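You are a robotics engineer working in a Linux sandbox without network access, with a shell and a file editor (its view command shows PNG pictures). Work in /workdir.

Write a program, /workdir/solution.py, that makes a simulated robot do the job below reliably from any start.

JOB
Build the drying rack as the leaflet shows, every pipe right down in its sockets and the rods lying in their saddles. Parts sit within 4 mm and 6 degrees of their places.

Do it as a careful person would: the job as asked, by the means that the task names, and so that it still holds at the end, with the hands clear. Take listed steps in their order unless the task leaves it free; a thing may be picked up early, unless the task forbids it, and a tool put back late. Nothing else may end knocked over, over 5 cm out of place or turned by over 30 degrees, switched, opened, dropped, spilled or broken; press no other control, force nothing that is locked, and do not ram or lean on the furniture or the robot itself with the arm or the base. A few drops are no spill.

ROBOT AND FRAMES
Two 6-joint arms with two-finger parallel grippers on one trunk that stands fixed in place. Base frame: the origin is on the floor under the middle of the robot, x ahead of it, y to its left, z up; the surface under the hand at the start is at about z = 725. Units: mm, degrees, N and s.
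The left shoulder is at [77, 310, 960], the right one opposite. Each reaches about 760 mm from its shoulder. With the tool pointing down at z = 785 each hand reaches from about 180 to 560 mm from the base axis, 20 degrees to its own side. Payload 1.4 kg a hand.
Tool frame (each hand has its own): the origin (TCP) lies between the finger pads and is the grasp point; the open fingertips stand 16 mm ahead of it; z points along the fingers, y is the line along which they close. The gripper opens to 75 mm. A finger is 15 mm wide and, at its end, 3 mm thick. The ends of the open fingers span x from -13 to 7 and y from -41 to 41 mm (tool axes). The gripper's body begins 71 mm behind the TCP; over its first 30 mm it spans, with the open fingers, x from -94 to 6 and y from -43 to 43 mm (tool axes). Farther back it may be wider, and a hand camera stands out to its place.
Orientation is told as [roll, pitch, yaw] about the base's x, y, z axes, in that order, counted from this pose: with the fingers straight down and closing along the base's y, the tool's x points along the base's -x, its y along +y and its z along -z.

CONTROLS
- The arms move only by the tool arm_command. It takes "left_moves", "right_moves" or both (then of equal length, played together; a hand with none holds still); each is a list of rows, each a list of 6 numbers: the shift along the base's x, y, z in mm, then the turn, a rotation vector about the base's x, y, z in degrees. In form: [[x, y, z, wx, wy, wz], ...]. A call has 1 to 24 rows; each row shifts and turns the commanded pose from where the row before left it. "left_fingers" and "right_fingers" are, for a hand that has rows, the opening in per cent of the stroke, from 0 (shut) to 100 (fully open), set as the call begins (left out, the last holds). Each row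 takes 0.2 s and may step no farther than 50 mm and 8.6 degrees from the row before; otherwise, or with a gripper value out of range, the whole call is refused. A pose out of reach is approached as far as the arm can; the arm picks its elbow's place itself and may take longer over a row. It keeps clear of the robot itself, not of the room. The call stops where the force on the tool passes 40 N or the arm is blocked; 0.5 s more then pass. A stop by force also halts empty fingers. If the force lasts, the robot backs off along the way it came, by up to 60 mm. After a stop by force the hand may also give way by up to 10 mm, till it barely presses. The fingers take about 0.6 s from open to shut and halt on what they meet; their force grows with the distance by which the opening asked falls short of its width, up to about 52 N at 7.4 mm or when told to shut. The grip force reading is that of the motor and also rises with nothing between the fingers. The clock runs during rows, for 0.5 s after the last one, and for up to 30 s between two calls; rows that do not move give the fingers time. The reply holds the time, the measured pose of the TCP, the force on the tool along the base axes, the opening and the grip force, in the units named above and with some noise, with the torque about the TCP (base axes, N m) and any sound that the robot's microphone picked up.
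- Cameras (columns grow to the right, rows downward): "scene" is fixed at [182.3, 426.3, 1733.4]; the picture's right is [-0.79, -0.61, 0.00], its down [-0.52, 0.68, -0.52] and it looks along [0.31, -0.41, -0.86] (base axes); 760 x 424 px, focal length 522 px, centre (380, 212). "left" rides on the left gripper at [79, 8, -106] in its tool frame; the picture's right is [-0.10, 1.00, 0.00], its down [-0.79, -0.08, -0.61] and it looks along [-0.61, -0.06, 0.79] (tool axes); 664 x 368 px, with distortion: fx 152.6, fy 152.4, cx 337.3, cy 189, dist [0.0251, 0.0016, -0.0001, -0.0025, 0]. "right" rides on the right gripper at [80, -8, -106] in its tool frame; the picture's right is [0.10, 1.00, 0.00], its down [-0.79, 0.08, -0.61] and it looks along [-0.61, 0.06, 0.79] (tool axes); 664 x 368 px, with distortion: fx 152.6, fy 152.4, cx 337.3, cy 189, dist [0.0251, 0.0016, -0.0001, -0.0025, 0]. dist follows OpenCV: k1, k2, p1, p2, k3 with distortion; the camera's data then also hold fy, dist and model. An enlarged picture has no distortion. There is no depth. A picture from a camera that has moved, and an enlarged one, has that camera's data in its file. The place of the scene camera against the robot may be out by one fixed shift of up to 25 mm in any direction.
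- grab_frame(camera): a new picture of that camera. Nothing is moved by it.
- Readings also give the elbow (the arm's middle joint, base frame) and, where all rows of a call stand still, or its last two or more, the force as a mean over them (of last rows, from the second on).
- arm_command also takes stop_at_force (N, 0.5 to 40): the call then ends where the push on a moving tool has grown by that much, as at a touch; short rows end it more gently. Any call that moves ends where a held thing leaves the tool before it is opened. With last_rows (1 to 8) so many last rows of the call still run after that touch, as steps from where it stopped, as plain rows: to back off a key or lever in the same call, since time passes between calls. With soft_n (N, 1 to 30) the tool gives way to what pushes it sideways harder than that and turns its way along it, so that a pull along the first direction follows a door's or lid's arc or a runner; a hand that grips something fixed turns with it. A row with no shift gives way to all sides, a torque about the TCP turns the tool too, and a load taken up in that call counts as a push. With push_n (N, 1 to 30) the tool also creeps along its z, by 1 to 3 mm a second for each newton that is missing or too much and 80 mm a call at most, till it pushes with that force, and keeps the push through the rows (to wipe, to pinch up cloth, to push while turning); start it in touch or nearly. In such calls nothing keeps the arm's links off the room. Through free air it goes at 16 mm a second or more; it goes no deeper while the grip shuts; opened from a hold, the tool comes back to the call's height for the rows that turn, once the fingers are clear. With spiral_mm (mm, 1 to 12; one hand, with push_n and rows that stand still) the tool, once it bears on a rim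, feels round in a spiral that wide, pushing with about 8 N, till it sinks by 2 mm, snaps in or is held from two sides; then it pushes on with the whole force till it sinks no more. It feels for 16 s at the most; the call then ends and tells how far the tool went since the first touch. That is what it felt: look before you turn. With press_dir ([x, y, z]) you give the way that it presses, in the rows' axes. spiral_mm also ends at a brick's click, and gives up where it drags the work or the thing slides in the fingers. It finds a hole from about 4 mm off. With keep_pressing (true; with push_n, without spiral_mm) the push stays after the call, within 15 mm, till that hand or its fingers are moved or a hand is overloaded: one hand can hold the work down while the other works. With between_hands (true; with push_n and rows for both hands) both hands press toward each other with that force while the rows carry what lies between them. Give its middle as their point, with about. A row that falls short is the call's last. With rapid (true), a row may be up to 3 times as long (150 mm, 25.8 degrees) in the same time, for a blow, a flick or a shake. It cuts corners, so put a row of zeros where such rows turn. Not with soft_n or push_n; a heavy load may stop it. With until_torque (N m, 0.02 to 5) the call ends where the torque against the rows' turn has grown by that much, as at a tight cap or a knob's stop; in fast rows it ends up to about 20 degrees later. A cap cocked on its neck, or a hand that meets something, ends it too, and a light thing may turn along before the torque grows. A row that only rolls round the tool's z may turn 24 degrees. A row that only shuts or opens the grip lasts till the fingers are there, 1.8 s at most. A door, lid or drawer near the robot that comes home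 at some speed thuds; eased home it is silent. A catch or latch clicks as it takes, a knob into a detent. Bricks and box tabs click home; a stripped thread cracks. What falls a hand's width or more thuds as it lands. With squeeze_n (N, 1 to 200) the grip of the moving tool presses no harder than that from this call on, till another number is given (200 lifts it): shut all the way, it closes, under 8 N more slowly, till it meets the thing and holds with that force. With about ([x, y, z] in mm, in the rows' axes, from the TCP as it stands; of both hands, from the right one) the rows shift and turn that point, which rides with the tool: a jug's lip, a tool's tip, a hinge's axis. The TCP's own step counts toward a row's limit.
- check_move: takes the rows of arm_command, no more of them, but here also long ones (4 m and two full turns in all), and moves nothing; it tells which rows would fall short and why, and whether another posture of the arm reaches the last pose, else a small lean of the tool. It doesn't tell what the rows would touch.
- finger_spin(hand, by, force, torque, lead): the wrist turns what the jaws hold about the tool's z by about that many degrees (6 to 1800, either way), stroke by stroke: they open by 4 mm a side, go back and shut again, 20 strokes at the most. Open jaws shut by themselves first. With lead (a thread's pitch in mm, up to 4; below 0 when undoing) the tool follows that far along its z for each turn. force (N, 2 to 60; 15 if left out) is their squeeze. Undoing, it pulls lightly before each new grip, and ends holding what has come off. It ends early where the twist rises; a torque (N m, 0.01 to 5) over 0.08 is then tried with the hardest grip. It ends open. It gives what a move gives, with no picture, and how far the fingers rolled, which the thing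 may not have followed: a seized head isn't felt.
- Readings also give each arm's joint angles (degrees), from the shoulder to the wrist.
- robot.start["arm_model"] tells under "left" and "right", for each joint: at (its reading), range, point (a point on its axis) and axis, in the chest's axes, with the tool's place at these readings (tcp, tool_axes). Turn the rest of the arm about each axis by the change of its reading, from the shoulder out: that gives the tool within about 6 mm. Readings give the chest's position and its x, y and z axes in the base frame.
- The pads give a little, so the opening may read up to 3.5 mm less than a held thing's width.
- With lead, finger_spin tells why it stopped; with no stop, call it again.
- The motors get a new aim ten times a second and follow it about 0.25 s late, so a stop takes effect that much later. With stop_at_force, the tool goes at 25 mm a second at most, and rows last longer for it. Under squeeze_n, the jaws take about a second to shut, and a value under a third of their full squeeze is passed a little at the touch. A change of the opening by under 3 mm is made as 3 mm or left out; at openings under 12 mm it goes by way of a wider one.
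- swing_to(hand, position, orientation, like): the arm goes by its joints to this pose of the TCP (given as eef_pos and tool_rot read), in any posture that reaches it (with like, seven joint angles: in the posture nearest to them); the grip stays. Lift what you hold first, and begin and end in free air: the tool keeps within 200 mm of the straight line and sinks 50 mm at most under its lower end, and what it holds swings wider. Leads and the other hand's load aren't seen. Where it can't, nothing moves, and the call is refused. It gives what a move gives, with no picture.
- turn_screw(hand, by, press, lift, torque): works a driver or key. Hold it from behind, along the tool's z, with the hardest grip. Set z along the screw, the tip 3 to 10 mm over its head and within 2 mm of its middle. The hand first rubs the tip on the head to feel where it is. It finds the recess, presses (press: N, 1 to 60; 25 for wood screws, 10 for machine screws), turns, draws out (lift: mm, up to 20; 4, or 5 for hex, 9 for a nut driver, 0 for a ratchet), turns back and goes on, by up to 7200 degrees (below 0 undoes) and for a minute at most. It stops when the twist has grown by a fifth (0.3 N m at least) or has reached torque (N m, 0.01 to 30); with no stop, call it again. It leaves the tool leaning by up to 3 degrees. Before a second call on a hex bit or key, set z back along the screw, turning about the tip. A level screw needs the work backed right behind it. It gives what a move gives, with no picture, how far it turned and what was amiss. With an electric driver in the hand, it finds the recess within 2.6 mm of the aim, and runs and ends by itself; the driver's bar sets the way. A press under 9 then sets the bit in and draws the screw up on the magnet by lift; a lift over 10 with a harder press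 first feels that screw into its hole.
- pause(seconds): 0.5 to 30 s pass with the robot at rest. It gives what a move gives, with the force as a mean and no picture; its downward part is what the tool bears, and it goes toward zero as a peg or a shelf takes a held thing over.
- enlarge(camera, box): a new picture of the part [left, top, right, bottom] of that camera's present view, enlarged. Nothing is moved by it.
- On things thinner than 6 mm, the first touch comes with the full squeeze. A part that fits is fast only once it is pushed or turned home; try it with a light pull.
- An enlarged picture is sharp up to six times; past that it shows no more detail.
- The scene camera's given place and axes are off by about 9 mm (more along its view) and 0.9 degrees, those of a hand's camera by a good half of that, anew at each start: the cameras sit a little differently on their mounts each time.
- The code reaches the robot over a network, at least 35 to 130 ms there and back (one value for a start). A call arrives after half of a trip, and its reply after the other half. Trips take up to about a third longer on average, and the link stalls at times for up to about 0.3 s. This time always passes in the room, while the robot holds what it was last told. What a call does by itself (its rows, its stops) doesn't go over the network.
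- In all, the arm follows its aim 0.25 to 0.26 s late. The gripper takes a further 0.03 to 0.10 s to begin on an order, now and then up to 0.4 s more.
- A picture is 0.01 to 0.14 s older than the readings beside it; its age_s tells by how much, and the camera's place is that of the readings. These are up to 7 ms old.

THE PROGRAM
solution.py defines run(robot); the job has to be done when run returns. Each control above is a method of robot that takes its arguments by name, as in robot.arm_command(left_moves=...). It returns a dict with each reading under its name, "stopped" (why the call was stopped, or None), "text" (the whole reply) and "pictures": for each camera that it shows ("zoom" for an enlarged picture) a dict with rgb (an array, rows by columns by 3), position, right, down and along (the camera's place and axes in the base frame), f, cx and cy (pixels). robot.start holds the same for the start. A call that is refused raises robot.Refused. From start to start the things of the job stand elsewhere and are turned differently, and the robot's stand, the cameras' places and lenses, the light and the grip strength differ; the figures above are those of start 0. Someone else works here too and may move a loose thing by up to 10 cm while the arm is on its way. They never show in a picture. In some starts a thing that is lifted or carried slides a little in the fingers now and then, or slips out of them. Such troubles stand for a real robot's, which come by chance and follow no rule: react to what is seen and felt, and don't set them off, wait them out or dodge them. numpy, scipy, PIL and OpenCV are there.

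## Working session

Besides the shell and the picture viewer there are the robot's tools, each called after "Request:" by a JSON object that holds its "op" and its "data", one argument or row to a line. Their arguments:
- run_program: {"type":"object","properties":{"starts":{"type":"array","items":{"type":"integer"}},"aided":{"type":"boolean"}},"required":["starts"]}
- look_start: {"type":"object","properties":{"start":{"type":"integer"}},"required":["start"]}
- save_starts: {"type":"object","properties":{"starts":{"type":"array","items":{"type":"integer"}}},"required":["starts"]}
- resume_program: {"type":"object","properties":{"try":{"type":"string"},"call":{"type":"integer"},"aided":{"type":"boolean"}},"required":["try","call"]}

Start 0 reads:
time_s: 0.0
left_eef_pos: [343.6, 498.2, 947.0]
left_tool_rot: [0.7, -0.3, 0.8]
left_force: [0.2, -0.4, 0.1]
left_torque: [-0.04, 0.0, 0.01]
left_width: 74.9
left_grasp_force: 0.1
left_joint angles: [-31.1, 24.4, 0.0, 82.4, 72.7, 90.4, -30.3]
left_elbow: [169.9, 367.0, 1201.1]
right_eef_pos: [363.1, -150.0, 945.9]
right_tool_rot: [0.5, 0.2, 0.5]
right_force: [-0.4, 0.6, 0.9]
right_torque: [-0.02, -0.02, 0.0]
right_width: 74.9
right_grasp_force: 0.1
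right_joint angles: [23.2, 23.7, 0.0, 83.6, 72.6, 89.4, 22.7]
right_elbow: [175.9, -250.2, 1202.1]
chest position: [-0.1, -0.1, 959.8]
chest axes: [[1.0, -0.0002, 0.0], [0.0002, 1.0, 0.0], [0.0, 0.0, 1.0]]
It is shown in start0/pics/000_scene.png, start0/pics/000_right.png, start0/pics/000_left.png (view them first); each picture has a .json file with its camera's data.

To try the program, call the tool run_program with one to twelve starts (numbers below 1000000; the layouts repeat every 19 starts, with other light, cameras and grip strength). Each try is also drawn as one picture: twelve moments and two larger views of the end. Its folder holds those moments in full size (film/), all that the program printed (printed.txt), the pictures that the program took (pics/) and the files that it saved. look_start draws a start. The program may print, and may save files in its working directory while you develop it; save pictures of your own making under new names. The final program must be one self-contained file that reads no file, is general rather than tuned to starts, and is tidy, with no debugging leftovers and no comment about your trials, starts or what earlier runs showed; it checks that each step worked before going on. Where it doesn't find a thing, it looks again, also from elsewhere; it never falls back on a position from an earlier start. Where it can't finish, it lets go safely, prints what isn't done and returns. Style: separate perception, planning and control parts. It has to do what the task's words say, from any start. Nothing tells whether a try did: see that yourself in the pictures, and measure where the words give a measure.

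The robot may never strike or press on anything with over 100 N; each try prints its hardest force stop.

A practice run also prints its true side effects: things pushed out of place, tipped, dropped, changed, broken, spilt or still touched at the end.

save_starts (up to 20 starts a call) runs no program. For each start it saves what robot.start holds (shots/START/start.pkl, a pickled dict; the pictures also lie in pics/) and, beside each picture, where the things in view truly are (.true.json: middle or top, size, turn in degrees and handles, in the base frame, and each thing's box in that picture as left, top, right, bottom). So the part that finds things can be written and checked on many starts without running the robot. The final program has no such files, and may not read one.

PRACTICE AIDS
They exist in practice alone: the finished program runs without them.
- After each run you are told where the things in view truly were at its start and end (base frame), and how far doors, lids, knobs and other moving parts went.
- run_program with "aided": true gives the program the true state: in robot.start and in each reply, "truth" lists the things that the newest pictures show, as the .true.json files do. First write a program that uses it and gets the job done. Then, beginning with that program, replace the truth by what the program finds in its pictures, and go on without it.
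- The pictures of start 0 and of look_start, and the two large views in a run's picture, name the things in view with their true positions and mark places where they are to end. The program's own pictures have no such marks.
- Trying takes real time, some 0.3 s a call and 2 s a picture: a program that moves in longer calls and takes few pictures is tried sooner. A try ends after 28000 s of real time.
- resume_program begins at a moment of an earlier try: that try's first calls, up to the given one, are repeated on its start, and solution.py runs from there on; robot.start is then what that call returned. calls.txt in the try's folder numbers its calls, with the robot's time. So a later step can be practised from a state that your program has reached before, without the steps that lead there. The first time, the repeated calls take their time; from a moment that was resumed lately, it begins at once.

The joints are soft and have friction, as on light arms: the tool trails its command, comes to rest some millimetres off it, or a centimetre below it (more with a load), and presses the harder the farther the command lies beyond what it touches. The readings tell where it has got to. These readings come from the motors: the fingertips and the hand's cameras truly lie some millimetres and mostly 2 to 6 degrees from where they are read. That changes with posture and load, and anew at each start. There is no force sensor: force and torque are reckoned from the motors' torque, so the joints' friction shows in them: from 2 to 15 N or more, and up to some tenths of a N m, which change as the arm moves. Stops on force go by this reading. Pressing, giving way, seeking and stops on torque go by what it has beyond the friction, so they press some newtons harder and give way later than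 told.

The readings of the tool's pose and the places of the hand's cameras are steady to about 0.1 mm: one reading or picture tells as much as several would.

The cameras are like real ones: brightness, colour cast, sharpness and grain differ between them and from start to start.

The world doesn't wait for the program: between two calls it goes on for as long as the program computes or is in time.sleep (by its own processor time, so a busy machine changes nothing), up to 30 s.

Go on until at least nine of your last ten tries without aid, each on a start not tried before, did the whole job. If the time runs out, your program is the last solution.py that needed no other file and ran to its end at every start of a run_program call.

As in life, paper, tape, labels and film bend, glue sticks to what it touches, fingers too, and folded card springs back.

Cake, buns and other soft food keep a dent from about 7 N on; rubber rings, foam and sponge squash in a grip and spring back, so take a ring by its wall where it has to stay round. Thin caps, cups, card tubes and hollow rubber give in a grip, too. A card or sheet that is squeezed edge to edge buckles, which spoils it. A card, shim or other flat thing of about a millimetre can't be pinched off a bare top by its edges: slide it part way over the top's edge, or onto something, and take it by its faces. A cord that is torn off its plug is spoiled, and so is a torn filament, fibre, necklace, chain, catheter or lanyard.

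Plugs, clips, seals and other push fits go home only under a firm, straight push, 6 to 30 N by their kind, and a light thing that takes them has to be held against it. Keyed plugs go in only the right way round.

```bash
cd /workdir; ls -laR . | head -50; cat start0/pics/*.json; nproc; free -g; python3 -V
```

```text
.:
total 16
drwxr-xr-x  4 agent agent 4096 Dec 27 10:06 .
drwxr-xr-x 22 root  root  4096 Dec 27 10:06 ..
drwxr-xr-x  2 agent agent 4096 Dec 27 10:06 pics
drwxr-xr-x  3 agent agent 4096 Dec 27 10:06 start0

./pics:
total 8
drwxr-xr-x 2 agent agent 4096 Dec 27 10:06 .
drwxr-xr-x 4 agent agent 4096 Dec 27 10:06 ..

./start0:
total 12
drwxr-xr-x 3 agent agent 4096 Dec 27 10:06 .
drwxr-xr-x 4 agent agent 4096 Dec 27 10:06 ..
drwxr-xr-x 2 agent agent 4096 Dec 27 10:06 pics

./start0/pics:
total 1264
drwxr-xr-x 2 agent agent   4096 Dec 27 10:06 .
drwxr-xr-x 3 agent agent   4096 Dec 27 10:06 ..
-rw-r--r-- 1 agent agent    275 Jan  1  1970 000_left.json
-rw-r--r-- 1 agent agent 345403 Jan  1  1970 000_left.png
-rw-r--r-- 1 agent agent    276 Jan  1  1970 000_right.json
-rw-r--r-- 1 agent agent 382973 Jan  1  1970 000_right.png
-rw-r--r-- 1 agent agent    195 Jan  1  1970 000_scene.json
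-rw-r--r-- 1 agent agent 537319 Jan  1  1970 000_scene.png
{"position": [263.4, 504.2, 1052.1], "right": [0.0839, 0.9964, 0.0117], "down": [0.7848, -0.0733, 0.6154], "along": [0.614, -0.0424, -0.7881], "f": 152.6, "cx": 337.3, "cy": 189.0, "fy": 152.4, "dist": [0.0251, 0.0016, -0.0001, -0.0025, 0], "model": "radial", "age_s": 0.124}{"position": [283.8, -159.8, 1051.5], "right": [-0.1065, 0.9943, 0.0089], "down": [0.7881, 0.0789, 0.6105], "along": [0.6063, 0.0721, -0.7919], "f": 152.6, "cx": 337.3, "cy": 189.0, "fy": 152.4, "dist": [0.0251, 0.0016, -0.0001, -0.0025, 0], "model": "radial", "age_s": 0.127}{"position": [182.3, 426.3, 1733.4], "right": [-0.7916, -0.6111, 0.0], "down": [-0.5237, 0.6784, -0.5153], "along": [0.3149, -0.4079, -0.857], "f": 521.9, "cx": 380.0, "cy": 212.0, "age_s": 0.13}2
               total        used        free      shared  buff/cache   available
Mem:               3           0           3           0           0           3
Swap:              0           0           0
Python 3.13.15
```

View /workdir/start0/pics/000_scene.png

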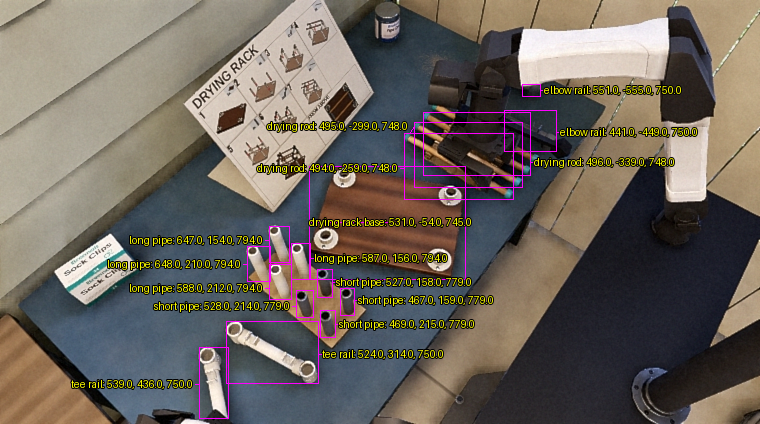

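View /workdir/start0/pics/000_right.png

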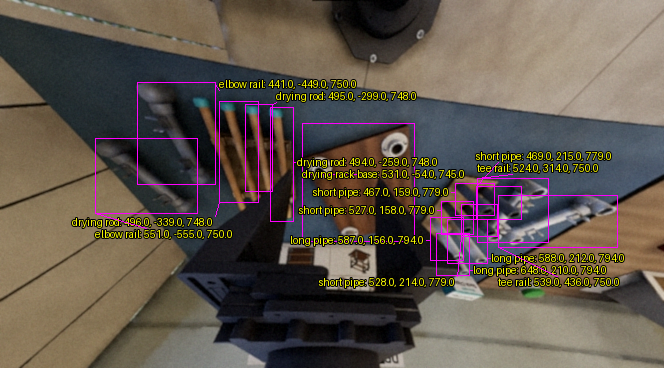

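View /workdir/start0/pics/000_left.png

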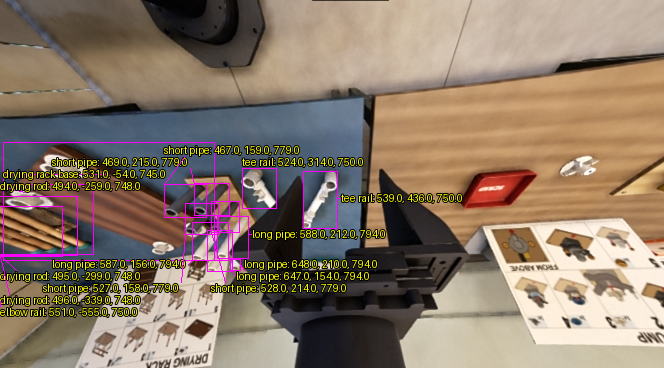

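Request:
{"op": "save_starts", "data": {
  "starts": [0,1,2,3,4,5,6,7,8,9,10,11,12,13,14,15,16,17,18]
}}

```text
shots/0: start.pkl, pics/000_scene.true.json, pics/000_right.true.json, pics/000_left.true.json
shots/1: start.pkl, pics/000_scene.true.json, pics/000_right.true.json, pics/000_left.true.json
shots/2: start.pkl, pics/000_scene.true.json, pics/000_right.true.json, pics/000_left.true.json
shots/3: start.pkl, pics/000_scene.true.json, pics/000_right.true.json, pics/000_left.true.json
shots/4: start.pkl, pics/000_scene.true.json, pics/000_right.true.json, pics/000_left.true.json
shots/5: start.pkl, pics/000_scene.true.json, pics/000_right.true.json, pics/000_left.true.json
shots/6: start.pkl, pics/000_scene.true.json, pics/000_right.true.json, pics/000_left.true.json
shots/7: start.pkl, pics/000_scene.true.json, pics/000_right.true.json, pics/000_left.true.json
shots/8: start.pkl, pics/000_scene.true.json, pics/000_right.true.json, pics/000_left.true.json
shots/9: start.pkl, pics/000_scene.true.json, pics/000_right.true.json, pics/000_left.true.json
shots/10: start.pkl, pics/000_scene.true.json, pics/000_right.true.json, pics/000_left.true.json
shots/11: start.pkl, pics/000_scene.true.json, pics/000_right.true.json, pics/000_left.true.json
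shots/12: start.pkl, pics/000_scene.true.json, pics/000_right.true.json, pics/000_left.true.json
shots/13: start.pkl, pics/000_scene.true.json, pics/000_right.true.json, pics/000_left.true.json
shots/14: start.pkl, pics/000_scene.true.json, pics/000_right.true.json, pics/000_left.true.json
shots/15: start.pkl, pics/000_scene.true.json, pics/000_right.true.json, pics/000_left.true.json
shots/16: start.pkl, pics/000_scene.true.json, pics/000_right.true.json, pics/000_left.true.json
shots/17: start.pkl, pics/000_scene.true.json, pics/000_right.true.json, pics/000_left.true.json
shots/18: start.pkl, pics/000_scene.true.json, pics/000_right.true.json, pics/000_left.true.json
```

```bash
cd /workdir; ls -R shots | head -40; cat shots/0/pics/*scene*.true.json; pip list 2>/dev/null
```

```text
shots:
0
1
10
11
12
13
14
15
16
17
18
2
3
4
5
6
7
8
9

shots/0:
pics
start.pkl

shots/0/pics:
000_left.json
000_left.png
000_left.true.json
000_right.json
000_right.png
000_right.true.json
000_scene.json
000_scene.png
000_scene.true.json

shots/1:
pics
start.pkl

{"time_s": 0.0, "things": [{"name": "drying rack base", "centre": [531.0, -54.0, 745.0], "size": [300.0, 220.0, 40.0], "yaw": -154.0, "tilt": 0, "foot_top_z": [725.0, 765.0], "box": [309, 166, 465, 279]}, {"name": "long pipe", "centre": [588.0, 212.0, 794.0], "size": [21.0, 21.0, 115.0], "yaw": -92.0, "tilt": 0, "foot_top_z": [737.0, 852.0], "box": [269, 264, 291, 299]}, {"name": "long pipe", "centre": [587.0, 156.0, 794.0], "size": [21.0, 21.0, 115.0], "yaw": -92.0, "tilt": 0, "foot_top_z": [737.0, 852.0], "box": [291, 243, 310, 279]}, {"name": "long pipe", "centre": [648.0, 210.0, 794.0], "size": [21.0, 21.0, 115.0], "yaw": -92.0, "tilt": 0, "foot_top_z": [737.0, 852.0], "box": [247, 246, 270, 281]}, {"name": "long pipe", "centre":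 [647.0, 154.0, 794.0], "size": [21.0, 21.0, 115.0], "yaw": -92.0, "tilt": 0, "foot_top_z": [737.0, 852.0], "box": [269, 226, 289, 262]}, {"name": "tee rail", "centre": [524.0, 314.0, 750.0], "size": [29.0, 189.0, 50.0], "yaw": 100.0, "tilt": 0, "foot_top_z": [725.0, 775.0], "box": [226, 321, 318, 383]}, {"name": "drying rod", "centre": [494.0, -259.0, 748.0], "size": [284.0, 21.0, 21.0], "yaw": 1.0, "tilt": 0, "foot_top_z": [738.0, 758.0], "box": [404, 133, 513, 199]}, {"name": "tee rail", "centre": [539.0, 436.0, 750.0], "size": [29.0, 189.0, 50.0], "yaw": 57.0, "tilt": 0, "foot_top_z": [725.0, 775.0], "box": [199, 347, 228, 418]}, {"name": "drying rod", "centre": [495.0, -299.0, 748.0], "size": [284.0, 21.0, 21.0], "yaw": 1.0, "tilt": 0, "foot_top_z": [738.0, 758.0], "box": [414, 122, 522, 187]}, {"name": "short pipe", "centre": [469.0, 215.0, 779.0], "size": [21.0, 21.0, 85.0], "yaw": -92.0, "tilt": 0, "foot_top_z": [737.0, 822.0], "box": [320, 310, 335, 337]}, {"name": "short pipe", "centre": [467.0, 159.0, 779.0], "size": [21.0, 21.0, 85.0], "yaw": -92.0, "tilt": 0, "foot_top_z": [737.0, 822.0], "box": [340, 288, 354, 315]}, {"name": "short pipe", "centre": [528.0, 214.0, 779.0], "size": [21.0, 21.0, 85.0], "yaw": -92.0, "tilt": 0, "foot_top_z": [737.0, 822.0], "box": [296, 290, 313, 317]}, {"name": "short pipe", "centre": [527.0, 158.0, 779.0], "size": [21.0, 21.0, 85.0], "yaw": -92.0, "tilt": 0, "foot_top_z": [737.0, 822.0], "box": [317, 269, 332, 297]}, {"name": "elbow rail", "centre": [441.0, -449.0, 750.0], "size": [29.0, 189.0, 50.0], "yaw": -88.0, "tilt": 0, "foot_top_z": [725.0, 775.0], "box": [504, 110, 556, 151]}, {"name": "drying rod", "centre": [496.0, -339.0, 748.0], "size": [284.0, 21.0, 21.0], "yaw": 1.0, "tilt": 0, "foot_top_z": [738.0, 758.0], "box":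 [423, 112, 530, 175]}, {"name": "elbow rail", "centre": [551.0, -555.0, 750.0], "size": [29.0, 189.0, 50.0], "yaw": 113.0, "tilt": 0, "foot_top_z": [725.0, 775.0], "box": [522, 84, 540, 96]}]}
```

```bash
cd /workdir; mkdir -p tmp; python3 -c "
import pickle,numpy as np
d=pickle.load(open('shots/0/start.pkl','rb'))
for k,v in d.items():
    if k=='pictures':
        for c,p in v.items():
            print(c,{a:(b if a!='rgb' else b.shape) for a,b in p.items()})
    else: print(k,repr(v))
from PIL import Image
ims=[Image.open(f'shots/{i}/pics/000_scene.png') for i in range(19)]
for j in range(0,19,6):
    W=Image.new('RGB',(1520,424*3))
    for i,im in enumerate(ims[j:j+6]): W.paste(im,((i%2)*760,(i//2)*424))
    W.save(f'tmp/sc{j}.png')
"; python3 -c "
import cv2,scipy,numpy;print(cv2.__version__,scipy.__version__,numpy.__version__)"; python3 -c "import matplotlib" ; python3 -c "import numba"; python3 -c "import torch"; which gcc g++ cc
```

```text
stopped None
text 'time_s: 0.0\nleft_eef_pos: [343.6, 498.2, 947.0]\nleft_tool_rot: [0.7, -0.3, 0.8]\nleft_force: [0.2, -0.4, 0.1]\nleft_torque: [-0.04, 0.0, 0.01]\nleft_width: 74.9\nleft_grasp_force: 0.1\nleft_joint angles: [-31.1, 24.4, 0.0, 82.4, 72.7, 90.4, -30.3]\nleft_elbow: [169.9, 367.0, 1201.1]\nright_eef_pos: [363.1, -150.0, 945.9]\nright_tool_rot: [0.5, 0.2, 0.5]\nright_force: [-0.4, 0.6, 0.9]\nright_torque: [-0.02, -0.02, 0.0]\nright_width: 74.9\nright_grasp_force: 0.1\nright_joint angles: [23.2, 23.7, 0.0, 83.6, 72.6, 89.4, 22.7]\nright_elbow: [175.9, -250.2, 1202.1]\nchest position: [-0.1, -0.1, 959.8]\nchest axes: [[1.0, -0.0002, 0.0], [0.0002, 1.0, 0.0], [0.0, 0.0, 1.0]]'
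time_s 0.0
left_eef_pos [343.6, 498.2, 947.0]
left_tool_rot [0.7, -0.3, 0.8]
left_force [0.2, -0.4, 0.1]
left_torque [-0.04, 0.0, 0.01]
left_width 74.9
left_grasp_force 0.1
left_joint angles [-31.1, 24.4, 0.0, 82.4, 72.7, 90.4, -30.3]
left_elbow [169.9, 367.0, 1201.1]
right_eef_pos [363.1, -150.0, 945.9]
right_tool_rot [0.5, 0.2, 0.5]
right_force [-0.4, 0.6, 0.9]
right_torque [-0.02, -0.02, 0.0]
right_width 74.9
right_grasp_force 0.1
right_joint angles [23.2, 23.7, 0.0, 83.6, 72.6, 89.4, 22.7]
right_elbow [175.9, -250.2, 1202.1]
chest position [-0.1, -0.1, 959.8]
chest axes [[1.0, -0.0002, 0.0], [0.0002, 1.0, 0.0], [0.0, 0.0, 1.0]]
scene {'position': array([ 182.3,  426.3, 1733.4]), 'right': array([-0.7916, -0.6111,  0.    ]), 'down': array([-0.5237,  0.6784, -0.5153]), 'along': array([ 0.3149, -0.4079, -0.857 ]), 'f': 521.9, 'cx': 380.0, 'cy': 212.0, 'age_s': 0.13, 'rgb': (424, 760, 3)}
right {'position': array([ 283.8, -159.8, 1051.5]), 'right': array([-0.1065,  0.9943,  0.0089]), 'down': array([0.7881, 0.0789, 0.6105]), 'along': array([ 0.6063,  0.0721, -0.7919]), 'f': 152.6, 'cx': 337.3, 'cy': 189.0, 'fy': 152.4, 'dist': array([ 0.0251,  0.0016, -0.0001, -0.0025,  0.    ]), 'model': 'radial', 'age_s': 0.127, 'rgb': (368, 664, 3)}
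left {'position': array([ 263.4,  504.2, 1052.1]), 'right': array([0.0839, 0.9964, 0.0117]), 'down': array([ 0.7848, -0.0733,  0.6154]), 'along': array([ 0.614 , -0.0424, -0.7881]), 'f': 152.6, 'cx': 337.3, 'cy': 189.0, 'fy': 152.4, 'dist': array([ 0.0251,  0.0016, -0.0001, -0.0025,  0.    ]), 'model': 'radial', 'age_s': 0.124, 'rgb': (368, 664, 3)}
arm_model {'left': {'at': [-31.1, 24.35, 0.0, 82.38, 72.68, 90.41, -30.3], 'range': [[-148.0, 173.0], [-88.0, 118.0], [0.0, 0.0], [2.0, 175.0], [-88.0, 88.0], [2.0, 178.0], [-118.0, 118.0]], 'point': [[60.0, 300.0, -40.9], [77.1, 310.3, 0.0], [77.1, 310.3, 0.0], [170.4, 366.5, 240.5], [386.1, 496.6, 227.4], [420.5, 517.4, 153.8], [386.9, 497.5, 118.1]], 'axis': [[0.0, 0.0, -1.0], [-0.5165, 0.8563, 0.0], [0.0, 0.0, 0.0], [-0.5165, 0.8563, 0.0], [-0.5165, 0.8563, 0.0], [0.8563, 0.5164, 0.0102], [-0.005, -0.0114, 0.9999]], 'slides': [False, False, False, False, False, False, False], 'tcp': [343.5, 498.3, -13.1], 'tool_axes': [[-0.9999, -0.0139, -0.0052], [-0.0139, 0.9998, 0.0114], [0.005, 0.0114, -0.9999]]}, 'right': {'at': [23.19, 23.74, 0.0, 83.59, 72.61, 89.44, 22.66], 'range': [[-148.0, 173.0], [-88.0, 118.0], [0.0, 0.0], [2.0, 175.0], [-88.0, 88.0], [2.0, 178.0], [-118.0, 118.0]], 'point': [[60.0, -300.0, -40.9], [78.4, -292.1, 0.0], [78.4, -292.1, 0.0], [176.1, -250.2, 241.7], [407.5, -151.1, 225.9], [443.9, -135.5, 152.0], [407.5, -150.8, 116.6]], 'axis': [[0.0, 0.0, 1.0], [-0.3938, 0.9192, 0.0], [0.0, 0.0, 0.0], [-0.3938, 0.9192, 0.0], [-0.3938, 0.9192, 0.0], [-0.9192, -0.3938, -0.0009], [-0.003, 0.0093, -1.0]], 'slides': [False, False, False, False, False, False, False], 'tcp': [363.1, -150.0, -14.2], 'tool_axes': [[-1.0, -0.0094, 0.0029], [-0.0093, 0.9999, 0.0093], [-0.003, 0.0093, -1.0]]}}
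4.12.0 1.16.1 2.3.5Traceback (most recent call last):
  File "<string>", line 1, in <module>
    import matplotlib
ModuleNotFoundError: No module named 'matplotlib'
Traceback (most recent call last):
  File "<string>", line 1, in <module>
    import numba
ModuleNotFoundError: No module named 'numba'
Traceback (most recent call last):
  File "<string>", line 1, in <module>
    import torch
ModuleNotFoundError: No module named 'torch'
which: no gcc in (/usr/local/sbin:/usr/local/bin:/usr/sbin:/usr/bin:/sbin:/bin)
which: no g++ in (/usr/local/sbin:/usr/local/bin:/usr/sbin:/usr/bin:/sbin:/bin)
which: no cc in (/usr/local/sbin:/usr/local/bin:/usr/sbin:/usr/bin:/sbin:/bin)
```

View /workdir/tmp/sc0.png

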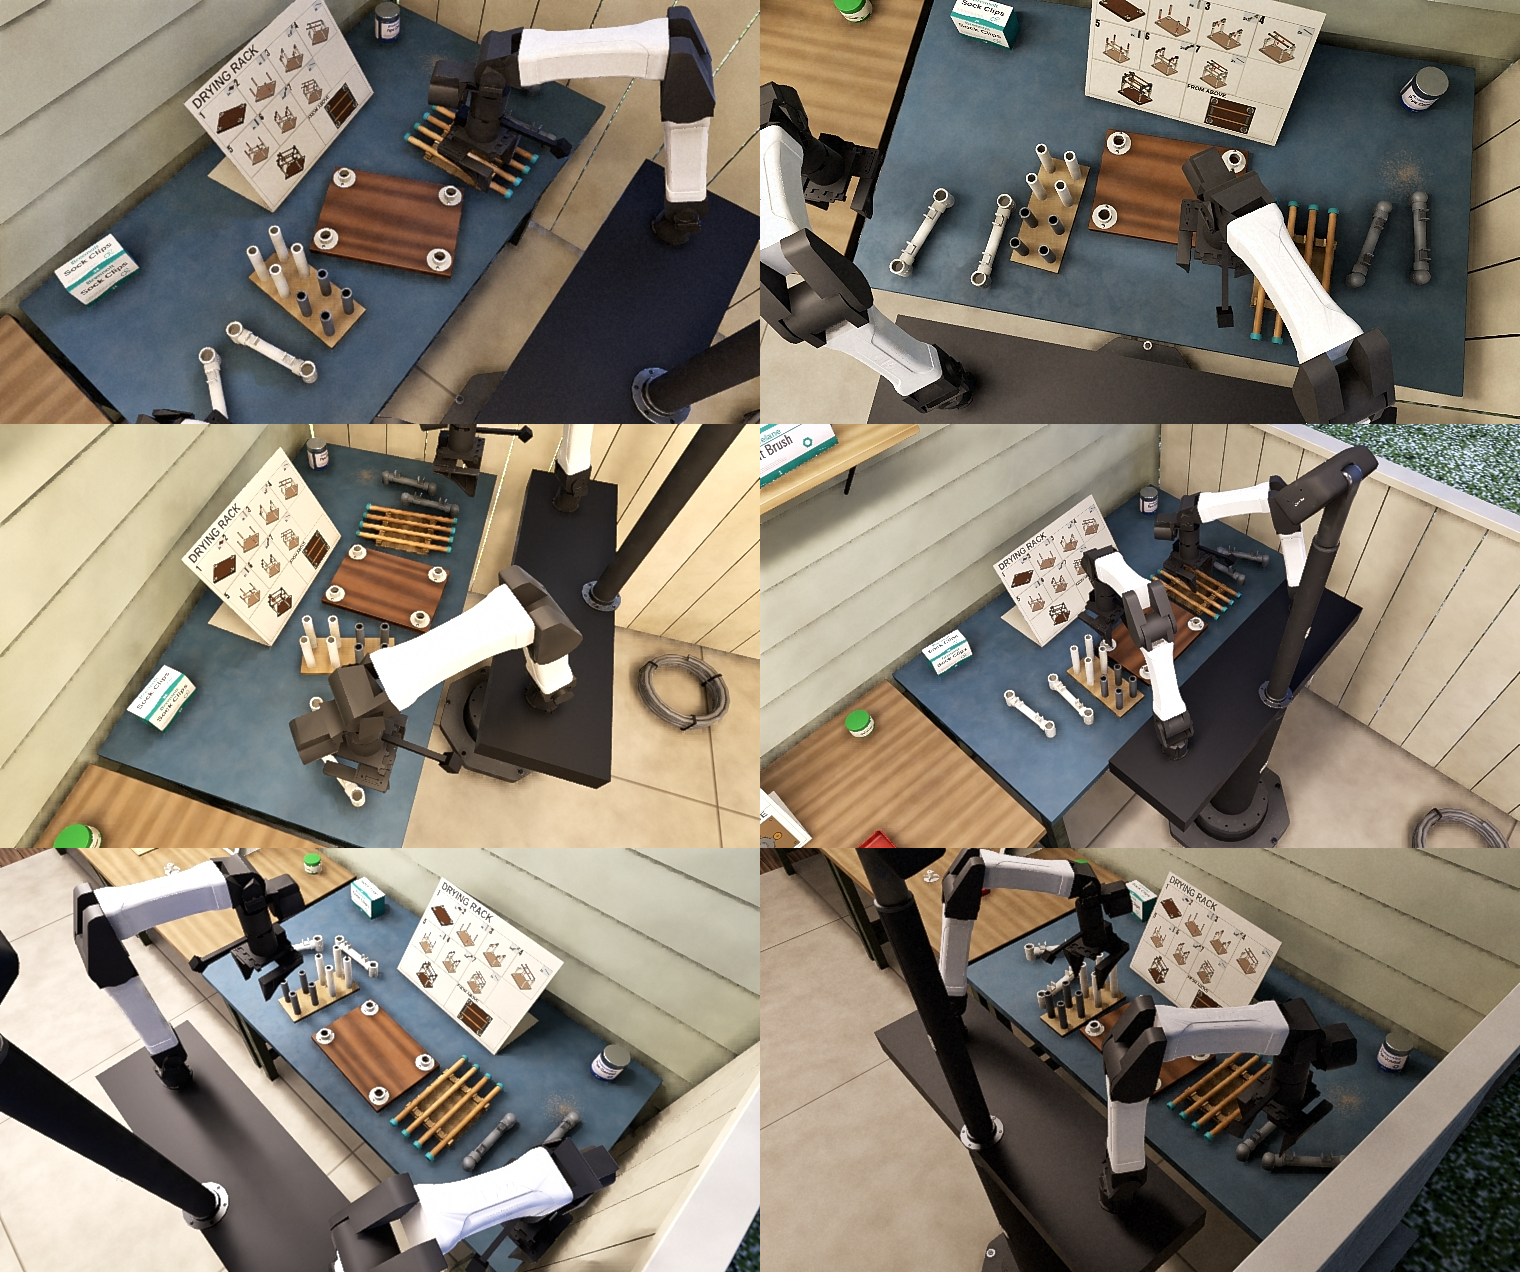

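View /workdir/tmp/sc6.png

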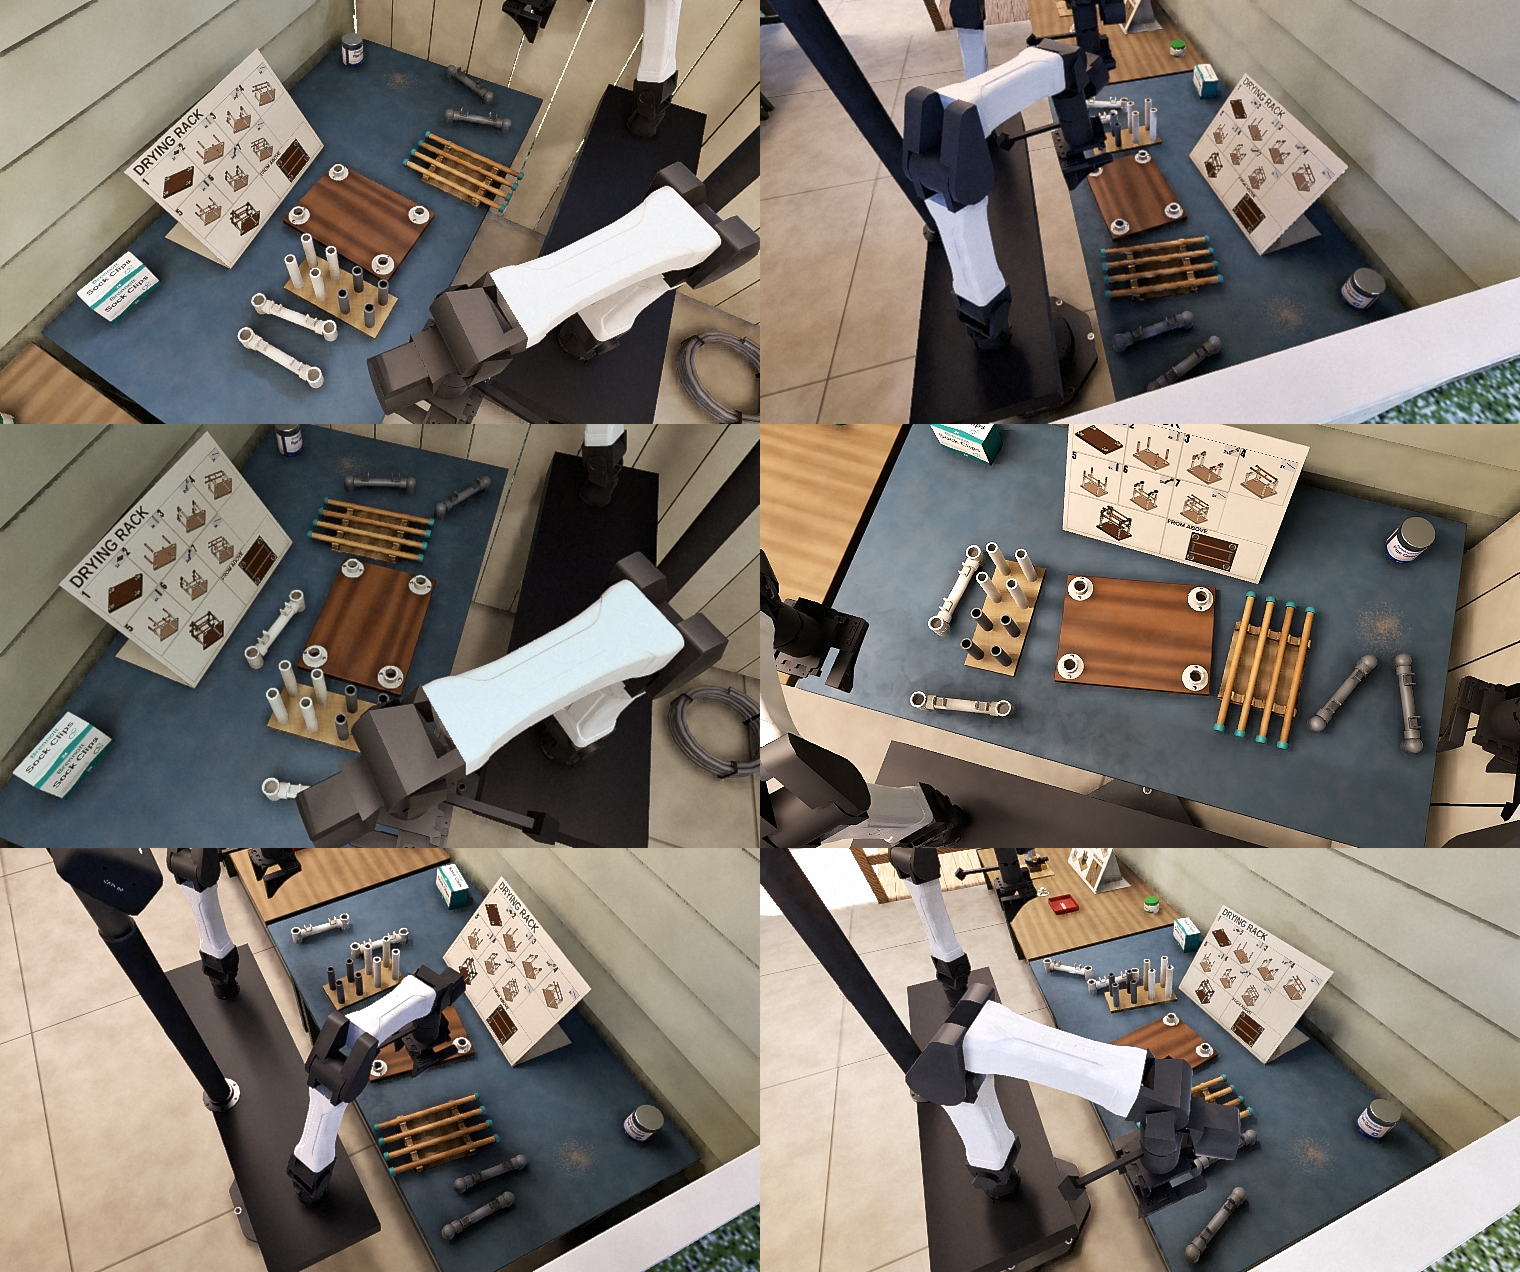

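```bash
cd /workdir; python3 -c "
import json,pickle,glob
for i in range(19):
    T={}
    for c in ['scene','left','right']:
        for t in json.load(open(f'shots/{i}/pics/000_{c}.true.json'))['things']:
            T[(t['name'],tuple(t['centre']))]=t
    d=pickle.load(open(f'shots/{i}/start.pkl','rb'))
    print('==',i,'L',d['left_eef_pos'],'R',d['right_eef_pos'],'cam',d['pictures']['scene']['position'],d['pictures']['scene']['f'], 'sh',d['arm_model']['left']['point'][0],d['chest position'])
    s=''
    for n in ['drying rack base','tee rail','elbow rail','drying rod','long pipe','short pipe']:
        ts=[t for k,t in sorted(T.items()) if k[0]==n]
        if n in('long pipe','short pipe','drying rod'):
            s+=f' | {n}({len(ts)}) '+' '.join('%d,%d'%tuple(t['centre'][:2]) for t in (ts[0],ts[-1]))+' y%d'%ts[0]['yaw']
        else:
            s+=f' | {n} '+' '.join('%d,%d,%d@%d'%(*t['centre'],t['yaw']) for t in ts)
    print(s)
    print(set((k[0],tuple(t['size'])) for k,t in T.items()) if i<1 else set((k[0],tuple(t['size'])) for k,t in T.items())-S0)
    if i==0: S0=set((k[0],tuple(t['size'])) for k,t in T.items())
"
```

```text
== 0 L [343.6, 498.2, 947.0] R [363.1, -150.0, 945.9] cam [ 182.3  426.3 1733.4] 521.9 sh [60.0, 300.0, -40.9] [-0.1, -0.1, 959.8]
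 | drying rack base 531,-54,745@-154 | tee rail 524,314,750@100 539,436,750@57 | elbow rail 441,-449,750@-88 551,-555,750@113 | drying rod(3) 494,-259 496,-339 y1 | long pipe(4) 587,156 648,210 y-92 | short pipe(4) 467,159 528,214 y-92
{('long pipe', (21.0, 21.0, 115.0)), ('short pipe', (21.0, 21.0, 85.0)), ('elbow rail', (29.0, 189.0, 50.0)), ('drying rack base', (300.0, 220.0, 40.0)), ('drying rod', (284.0, 21.0, 21.0)), ('tee rail', (29.0, 189.0, 50.0))}
== 1 L [314.3, 532.9, 946.7] R [319.6, -86.6, 946.0] cam [ 1.4940e+02 -1.3000e+00  1.8881e+03] 582.5 sh [60.0, 300.0, -40.9] [-0.1, 0.2, 960.0]
 | drying rack base 507,4,745@-89 | tee rail 329,476,750@-107 337,331,750@-94 | elbow rail 465,-406,750@-105 496,-502,750@-85 | drying rod(3) 381,-287 381,-207 y0 | long pipe(4) 445,204 509,255 y-95 | short pipe(4) 325,214 389,265 y-95
set()
== 2 L [305.4, 547.3, 947.6] R [305.6, -127.0, 1008.0] cam [ 263.5  722.3 1644.1] 425.5 sh [60.0, 300.0, -40.9] [0.1, -0.1, 959.9]
 | drying rack base 471,25,745@-3 | tee rail 434,533,750@-123 440,412,750@-86 | elbow rail 438,-325,750@-93 528,-407,750@-95 | drying rod(3) 474,-141 478,-221 y3 | long pipe(4) 521,297 595,261 y-73 | short pipe(4) 406,261 480,225 y-73
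set()
== 3 L [360.1, 164.2, 947.0] R [308.3, -125.2, 946.3] cam [-316.8  857.3 2193.6] 582.5 sh [60.0, 300.0, -40.9] [-0.0, 0.0, 960.1]
 | drying rack base 391,-11,745@-89 | tee rail 418,325,750@-96 471,435,750@-89 | elbow rail 380,-488,750@-64 398,-391,750@-89 | drying rod(3) 415,-280 415,-200 y0 | long pipe(4) 414,186 477,239 y-93 | short pipe(4) 294,193 357,246 y-93
set()
== 4 L [299.8, 256.1, 1021.9] R [291.9, -416.1, 961.8] cam [  77.7 -374.4 1708.4] 411.0 sh [60.0, 300.0, -40.9] [0.0, -0.0, 960.1]
 | drying rack base 494,93,745@-95 | tee rail 576,558,750@-117 698,392,750@0 | elbow rail 516,-293,750@-90 632,-397,750@-92 | drying rod(3) 515,-180 515,-100 y0 | long pipe(4) 543,328 611,374 y-99 | short pipe(4) 424,347 492,393 y-99
set()
== 5 L [361.3, 156.3, 945.1] R [278.0, -443.9, 1001.7] cam [-275.8 -736.7 1867.1] 582.5 sh [60.0, 300.0, -40.9] [0.0, 0.1, 960.0]
 | drying rack base 449,39,745@-95 | tee rail 426,374,750@103 515,515,750@57 | elbow rail 454,-466,750@-136 454,-355,750@-90 | drying rod(3) 481,-198 482,-238 y0 | long pipe(4) 451,238 511,294 y-90 | short pipe(4) 331,237 391,293 y-90
set()
== 6 L [202.0, 520.4, 973.8] R [383.1, -428.8, 946.7] cam [ 252.3  687.3 1619. ] 427.2 sh [60.0, 300.0, -40.9] [0.2, -0.1, 959.9]
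 | drying rack base 569,196,745@-4 | tee rail 531,561,750@-89 555,480,750@-82 | elbow rail 444,-254,750@-75 525,-391,750@-112 | drying rod(3) 406,-80 411,0 y-4 | long pipe(4) 535,356 595,412 y-90 | short pipe(4) 415,357 475,413 y-90
set()
== 7 L [338.1, 256.9, 1016.4] R [263.2, -67.6, 1004.5] cam [ 269.2 -648.4 1558. ] 374.8 sh [60.0, 300.0, -40.9] [-0.1, -0.1, 960.2]
 | drying rack base 436,97,745@-85 | tee rail 386,453,750@-86 447,551,750@71 | elbow rail 370,-330,750@-87 409,-422,750@109 | drying rod(3) 431,-196 441,-117 y-7 | long pipe(4) 508,373 569,318 y-90 | short pipe(4) 388,372 449,317 y-90
set()
== 8 L [212.3, 508.5, 999.2] R [375.8, -449.3, 947.0] cam [ 267.4  639.5 1592.8] 465.2 sh [60.0, 300.0, -40.9] [0.0, -0.0, 960.0]
 | drying rack base 450,103,745@-88 | tee rail 416,475,750@104 629,190,750@-9 | elbow rail 349,-335,750@-32 567,-311,750@107 | drying rod(3) 530,-87 535,-167 y3 | long pipe(4) 475,364 537,310 y-87 | short pipe(4) 355,358 417,305 y-87
set()
== 9 L [221.2, 508.6, 991.8] R [368.9, -456.7, 949.2] cam [ 188.3    1.9 1855.7] 578.3 sh [60.0, 300.0, -40.9] [0.2, -0.1, 959.9]
 | drying rack base 483,98,745@-80 | tee rail 258,374,750@9 472,465,750@83 | elbow rail 471,-312,750@63 485,-433,750@-75 | drying rod(3) 480,-182 480,-102 y0 | long pipe(4) 480,388 542,334 y-88 | short pipe(4) 360,383 422,330 y-88
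set()
== 10 L [255.6, 476.4, 997.9] R [363.4, -151.2, 945.7] cam [  55.2 -664.  1979.4] 516.3 sh [60.0, 300.0, -40.9] [-0.0, -0.1, 959.9]
 | drying rack base 475,21,745@-9 | tee rail 403,498,750@85 542,357,750@-94 | elbow rail 384,-490,750@-88 461,-418,750@-95 | drying rod(3) 391,-291 401,-212 y-8 | long pipe(4) 465,275 528,222 y-87 | short pipe(4) 345,270 408,217 y-87
set()
== 11 L [264.3, 459.5, 1005.2] R [261.7, -466.7, 969.6] cam [ 180.6 -701.3 1570.5] 374.0 sh [60.0, 300.0, -40.9] [-0.1, 0.1, 959.8]
 | drying rack base 526,-31,745@10 | tee rail 420,467,750@-132 544,332,750@-91 | elbow rail 427,-515,750@111 531,-385,750@-86 | drying rod(3) 515,-280 515,-200 y0 | long pipe(4) 625,198 693,244 y-99 | short pipe(4) 506,218 575,263 y-99
set()
== 12 L [286.2, 423.2, 992.6] R [293.6, -157.9, 1007.9] cam [ 175.3  400.5 1749.7] 572.8 sh [60.0, 300.0, -40.9] [0.0, -0.1, 960.0]
 | drying rack base 523,-102,745@-100 | tee rail 558,387,750@-16 674,224,750@90 | elbow rail 534,-621,750@-63 564,-482,750@-92 | drying rod(3) 555,-385 558,-305 y-2 | long pipe(4) 588,112 649,167 y-91 | short pipe(4) 468,115 530,169 y-91
set()
== 13 L [216.3, 507.5, 1012.6] R [295.4, -408.9, 983.6] cam [ 250.  -522.9 1646.2] 388.0 sh [60.0, 300.0, -40.9] [0.0, 0.1, 959.8]
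 | drying rack base 450,127,745@4 | tee rail 480,440,750@81 504,546,750@92 | elbow rail 437,-422,750@93 477,-368,750@-93 | drying rod(3) 504,-100 515,-179 y8 | long pipe(4) 491,308 551,363 y-90 | short pipe(4) 371,308 431,364 y-90
set()
== 14 L [293.5, 157.9, 1007.0] R [262.1, -63.6, 972.4] cam [-443.7 -771.4 2293.3] 582.5 sh [60.0, 300.0, -40.9] [-0.2, 0.1, 959.9]
 | drying rack base 374,30,745@-16 | tee rail 274,447,750@81 316,541,750@-76 | elbow rail 332,-351,750@-90 424,-447,750@55 | drying rod(3) 358,-234 359,-154 y-1 | long pipe(4) 390,318 463,281 y-74 | short pipe(4) 275,284 348,247 y-74
set()
== 15 L [327.8, 299.7, 974.5] R [269.9, -11.1, 945.9] cam [  38.  -612.8 2012.3] 582.5 sh [60.0, 300.0, -40.9] [0.1, 0.0, 960.0]
 | drying rack base 351,105,745@-9 | tee rail 366,425,750@-89 413,573,750@180 | elbow rail 328,-277,750@-88 390,-368,750@109 | drying rod(3) 314,-98 317,-178 y2 | long pipe(4) 402,360 466,309 y-85 | short pipe(4) 282,351 347,300 y-85
set()
== 16 L [240.5, 486.2, 1002.4] R [311.5, -114.2, 944.9] cam [ 280.8  806.2 1405.8] 486.0 sh [60.0, 300.0, -40.9] [-0.1, -0.0, 959.9]
 | drying rack base 562,66,745@-89 | tee rail 354,164,750@-15 474,463,750@-83 | elbow rail 497,-323,750@-87 574,-461,750@43 | drying rod(3) 446,-125 510,-190 y1 | long pipe(4) 612,278 678,326 y-97 | short pipe(4) 492,292 559,340 y-97
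set()
== 17 L [237.2, 496.9, 990.9] R [283.7, -430.7, 943.4] cam [ 165.8 1084.9 1651.4] 582.5 sh [60.0, 300.0, -40.9] [0.1, -0.1, 960.0]
 | drying rack base 556,81,745@-17 | tee rail 525,521,750@62 589,418,750@-92 | elbow rail 479,-398,750@8 677,-368,750@89 | drying rod(3) 527,-136 537,-215 y8 | long pipe(4) 565,277 625,333 y-90 | short pipe(4) 445,277 505,333 y-90
set()
== 18 L [261.9, 461.9, 993.0] R [301.9, -138.6, 1010.4] cam [  73.6 -255.8 2203.1] 582.5 sh [60.0, 300.0, -40.9] [0.1, 0.0, 960.0]
 | drying rack base 420,4,745@83 | tee rail 386,370,750@-89 430,498,750@83 | elbow rail 363,-415,750@93 491,-546,750@-89 | drying rod(3) 455,-297 462,-217 y-5 | long pipe(4) 454,277 520,228 y-83 | short pipe(4) 334,263 401,214 y-83
set()
```

```bash
cd /workdir; cat > solution.py <<'EOF'
import numpy as np
def run(robot):
    for box in ([300,0,560,160],[300,0,430,80],[410,0,550,90],[300,60,430,140],[400,70,530,160],[130,100,300,300],[280,140,470,280],[440,160,680,340],[190,110,300,200],[140,250,260,310]):
        r=robot.enlarge(camera='scene',box=box)
        p=r['pictures']['zoom']
        print(box,{k:(v if k!='rgb' else v.shape) for k,v in p.items()})
    print(r['text'])
    print([k for k in r])
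    print([a for a in dir(robot) if not a.startswith('_')])
    r=robot.enlarge(camera='left',box=[100,50,400,250])
    print({k:(v if k!='rgb' else v.shape) for k,v in r['pictures']['zoom'].items()})
    r=robot.arm_command(left_moves=[[0,0,10,0,0,0]])
    print(r['text']); print([k for k in r]); print(r['pictures'].keys())
    r=robot.check_move(left_moves=[[0,0,100,0,0,0],[500,0,0,0,0,0]])
    print(r)
EOF
```

```text
(no output)
```

Request:
{"op": "run_program", "data": {
  "starts": [9]
}}

```text
start 9: the program ran to its end; ended at 2 s after 13 calls; force stops 0; side effects: none; picture: runs/002_start9/film.png
truly, at the start (base frame, mm): drying rack base middle [483.0, 98.0, 745.0], turned -80.0 degrees; long pipe middle [480.0, 388.0, 794.0], turned -88.0 degrees; long pipe middle [482.0, 332.0, 794.0], turned -88.0 degrees; long pipe middle [540.0, 390.0, 794.0], turned -88.0 degrees; long pipe middle [542.0, 334.0, 794.0], turned -88.0 degrees; tee rail middle [258.0, 374.0, 750.0], turned 9.0 degrees; drying rod middle [480.0, -102.0, 748.0], turned 0.0 degrees; tee rail middle [472.0, 465.0, 750.0], turned 83.0 degrees; drying rod middle [480.0, -142.0, 748.0], turned 0.0 degrees; short pipe middle [360.0, 383.0, 779.0], turned -88.0 degrees; short pipe middle [362.0, 327.0, 779.0], turned -88.0 degrees; short pipe middle [420.0, 386.0, 779.0], turned -88.0 degrees; short pipe middle [422.0, 330.0, 779.0], turned -88.0 degrees; elbow rail middle [471.0, -312.0, 750.0], turned 63.0 degrees; drying rod middle [480.0, -182.0, 748.0], turned 0.0 degrees; elbow rail middle [485.0, -433.0, 750.0], turned -75.0 degrees
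truly, at the end (base frame, mm): drying rack base middle [483.0, 98.0, 745.0], turned -80.0 degrees; long pipe middle [480.0, 388.0, 794.0], turned -88.0 degrees; long pipe middle [482.0, 332.0, 794.0], turned -88.0 degrees; long pipe middle [540.0, 390.0, 794.0], turned -88.0 degrees; long pipe middle [542.0, 334.0, 794.0], turned -88.0 degrees; tee rail middle [258.0, 374.0, 750.0], turned 9.0 degrees; drying rod middle [480.0, -102.0, 748.0], turned 0.0 degrees; tee rail middle [472.0, 465.0, 750.0], turned 83.0 degrees; drying rod middle [480.0, -142.0, 748.0], turned 0.0 degrees; short pipe middle [360.0, 383.0, 779.0], turned -88.0 degrees; short pipe middle [362.0, 327.0, 779.0], turned -88.0 degrees; short pipe middle [420.0, 386.0, 779.0], turned -88.0 degrees; short pipe middle [422.0, 330.0, 779.0], turned -88.0 degrees; elbow rail middle [471.0, -312.0, 750.0], turned 63.0 degrees; drying rod middle [480.0, -182.0, 748.0], turned 0.0 degrees; elbow rail middle [485.0, -433.0, 750.0], turned -75.0 degrees
': (424, 760, 3)}
[190, 110, 300, 200] {'position': array([ 188.3,    1.9, 1855.7]), 'right': array([ 0.2629, -0.9648,  0.    ]), 'down': array([-0.9242, -0.2518, -0.2871]), 'along': array([ 0.277 ,  0.0755, -0.9579]), 'f': 2724.5, 'cx': 1016.0, 'cy': 480.5, 'age_s': 0.095, 'rgb': (424, 760, 3)}
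[140, 250, 260, 310] {'position': array([ 188.3,    1.9, 1855.7]), 'right': array([ 0.2629, -0.9648,  0.    ]), 'down': array([-0.9242, -0.2518, -0.2871]), 'along': array([ 0.277 ,  0.0755, -0.9579]), 'f': 3662.6, 'cx': 1520.0, 'cy': -218.7, 'age_s': 0.118, 'rgb': (424, 760, 3)}
6.33 times; it has an f, cx and cy of its own
['stopped', 'text', '6.33 times; it has an f, cx and cy of its own', 'pictures']
['Refused', 'start']
{'position': array([ 141.6,  513.9, 1097.1]), 'right': array([0.0828, 0.9965, 0.0132]), 'down': array([ 0.787 , -0.0735,  0.6126]), 'along': array([ 0.6114, -0.0403, -0.7903]), 'f': 287.3, 'cx': 481.3, 'cy': 255.8, 'age_s': 0.015, 'rgb': (370, 664, 3)}
time_s: 1.8
left_eef_pos: [221.2, 508.7, 998.2]
left_tool_rot: [0.8, -0.2, 0.8]
left_force: [-0.5, -0.8, -0.9]
left_torque: [0.03, 0.02, 0.02]
left_width: 75.0
left_grasp_force: 0.0
left_joint angles: [-45.3, 4.0, 0.0, 96.3, 79.0, 90.5, -44.5]
left_elbow: [87.1, 326.8, 1222.8]
right_eef_pos: [368.9, -456.9, 949.2]
right_tool_rot: [-0.8, -0.6, -0.8]
right_force: [-0.5, -0.9, -0.2]
right_torque: [0.01, 0.03, 0.02]
right_width: 75.0
right_grasp_force: 0.0
right_joint angles: [-23.8, 24.7, 0.0, 81.3, 73.1, 90.5, -23.0]
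right_elbow: [178.9, -352.9, 1199.8]
left joints allow a turn about the tool's z of: [70.0, -170.0]
chest position: [0.2, -0.1, 959.9]
chest axes: [[1.0, 0.0, 0.0], [0.0, 1.0, 0.0], [0.0, 0.0, 1.0]]
['stopped', 'text', 'time_s', 'left_eef_pos', 'left_tool_rot', 'left_force', 'left_torque', 'left_width', 'left_grasp_force', 'left_joint angles', 'left_elbow', 'right_eef_pos', 'right_tool_rot', 'right_force', 'right_torque', 'right_width', 'right_grasp_force', 'right_joint angles', 'right_elbow', "left joints allow a turn about the tool's z of", 'chest position', 'chest axes', 'pictures']
dict_keys([])
{'stopped': None, 'text': 'left hand would fall short: row 1, 2 (row 1: joint 4 at its end (1 is at the shoulder); short by 66.0 mm and 0.0 degrees; no clear posture reaches the last pose from here)', 'left hand would fall short': 'row 1, 2 (row 1: joint 4 at its end (1 is at the shoulder); short by 66.0 mm and 0.0 degrees; no clear posture reaches the last pose from here)', 'pictures': {}}
```

```bash
cd /workdir; ls -R runs/002_start9 | head -60; cat runs/002_start9/calls.txt; cd runs/002_start9/pics; python3 -c "
from PIL import Image
import glob
fs=sorted(glob.glob('*zoom*.png'));print(fs)
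W=Image.new('RGB',(1520,424*3))
for i,f in enumerate(fs[:5]): W.paste(Image.open(f),((i%2)*760,(i//2)*424))
W.save('/workdir/tmp/a.png')
W=Image.new('RGB',(1520,424*3))
for i,f in enumerate(fs[5:]): W.paste(Image.open(f),((i%2)*760,(i//2)*424))
W.save('/workdir/tmp/b.png')
"
```

```text
runs/002_start9:
calls.txt
film
film.png
pics
printed.txt
solution.py

runs/002_start9/film:
00_0s.png
01_0s.png
02_0s.png
03_0s.png
04_0s.png
05_0s.png
06_2s.png
07_2s.png
08_2s.png
09_2s.png
10_2s.png
11_2s.png

runs/002_start9/pics:
000_left.json
000_left.png
000_right.json
000_right.png
000_scene.json
000_scene.png
001_zoom.json
001_zoom.png
002_zoom.json
002_zoom.png
003_zoom.json
003_zoom.png
004_zoom.json
004_zoom.png
005_zoom.json
005_zoom.png
006_zoom.json
006_zoom.png
007_zoom.json
007_zoom.png
008_zoom.json
008_zoom.png
009_zoom.json
009_zoom.png
010_zoom.json
010_zoom.png
011_zoom.json
011_zoom.png
1 0.1 s enlarge
2 0.2 s enlarge
3 0.2 s enlarge
4 0.3 s enlarge
5 0.4 s enlarge
6 0.5 s enlarge
7 0.6 s enlarge
8 0.7 s enlarge
9 0.8 s enlarge
10 0.9 s enlarge
11 0.9 s enlarge
12 1.8 s arm_command
13 1.8 s check_move
['001_zoom.png', '002_zoom.png', '003_zoom.png', '004_zoom.png', '005_zoom.png', '006_zoom.png', '007_zoom.png', '008_zoom.png', '009_zoom.png', '010_zoom.png', '011_zoom.png']
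```

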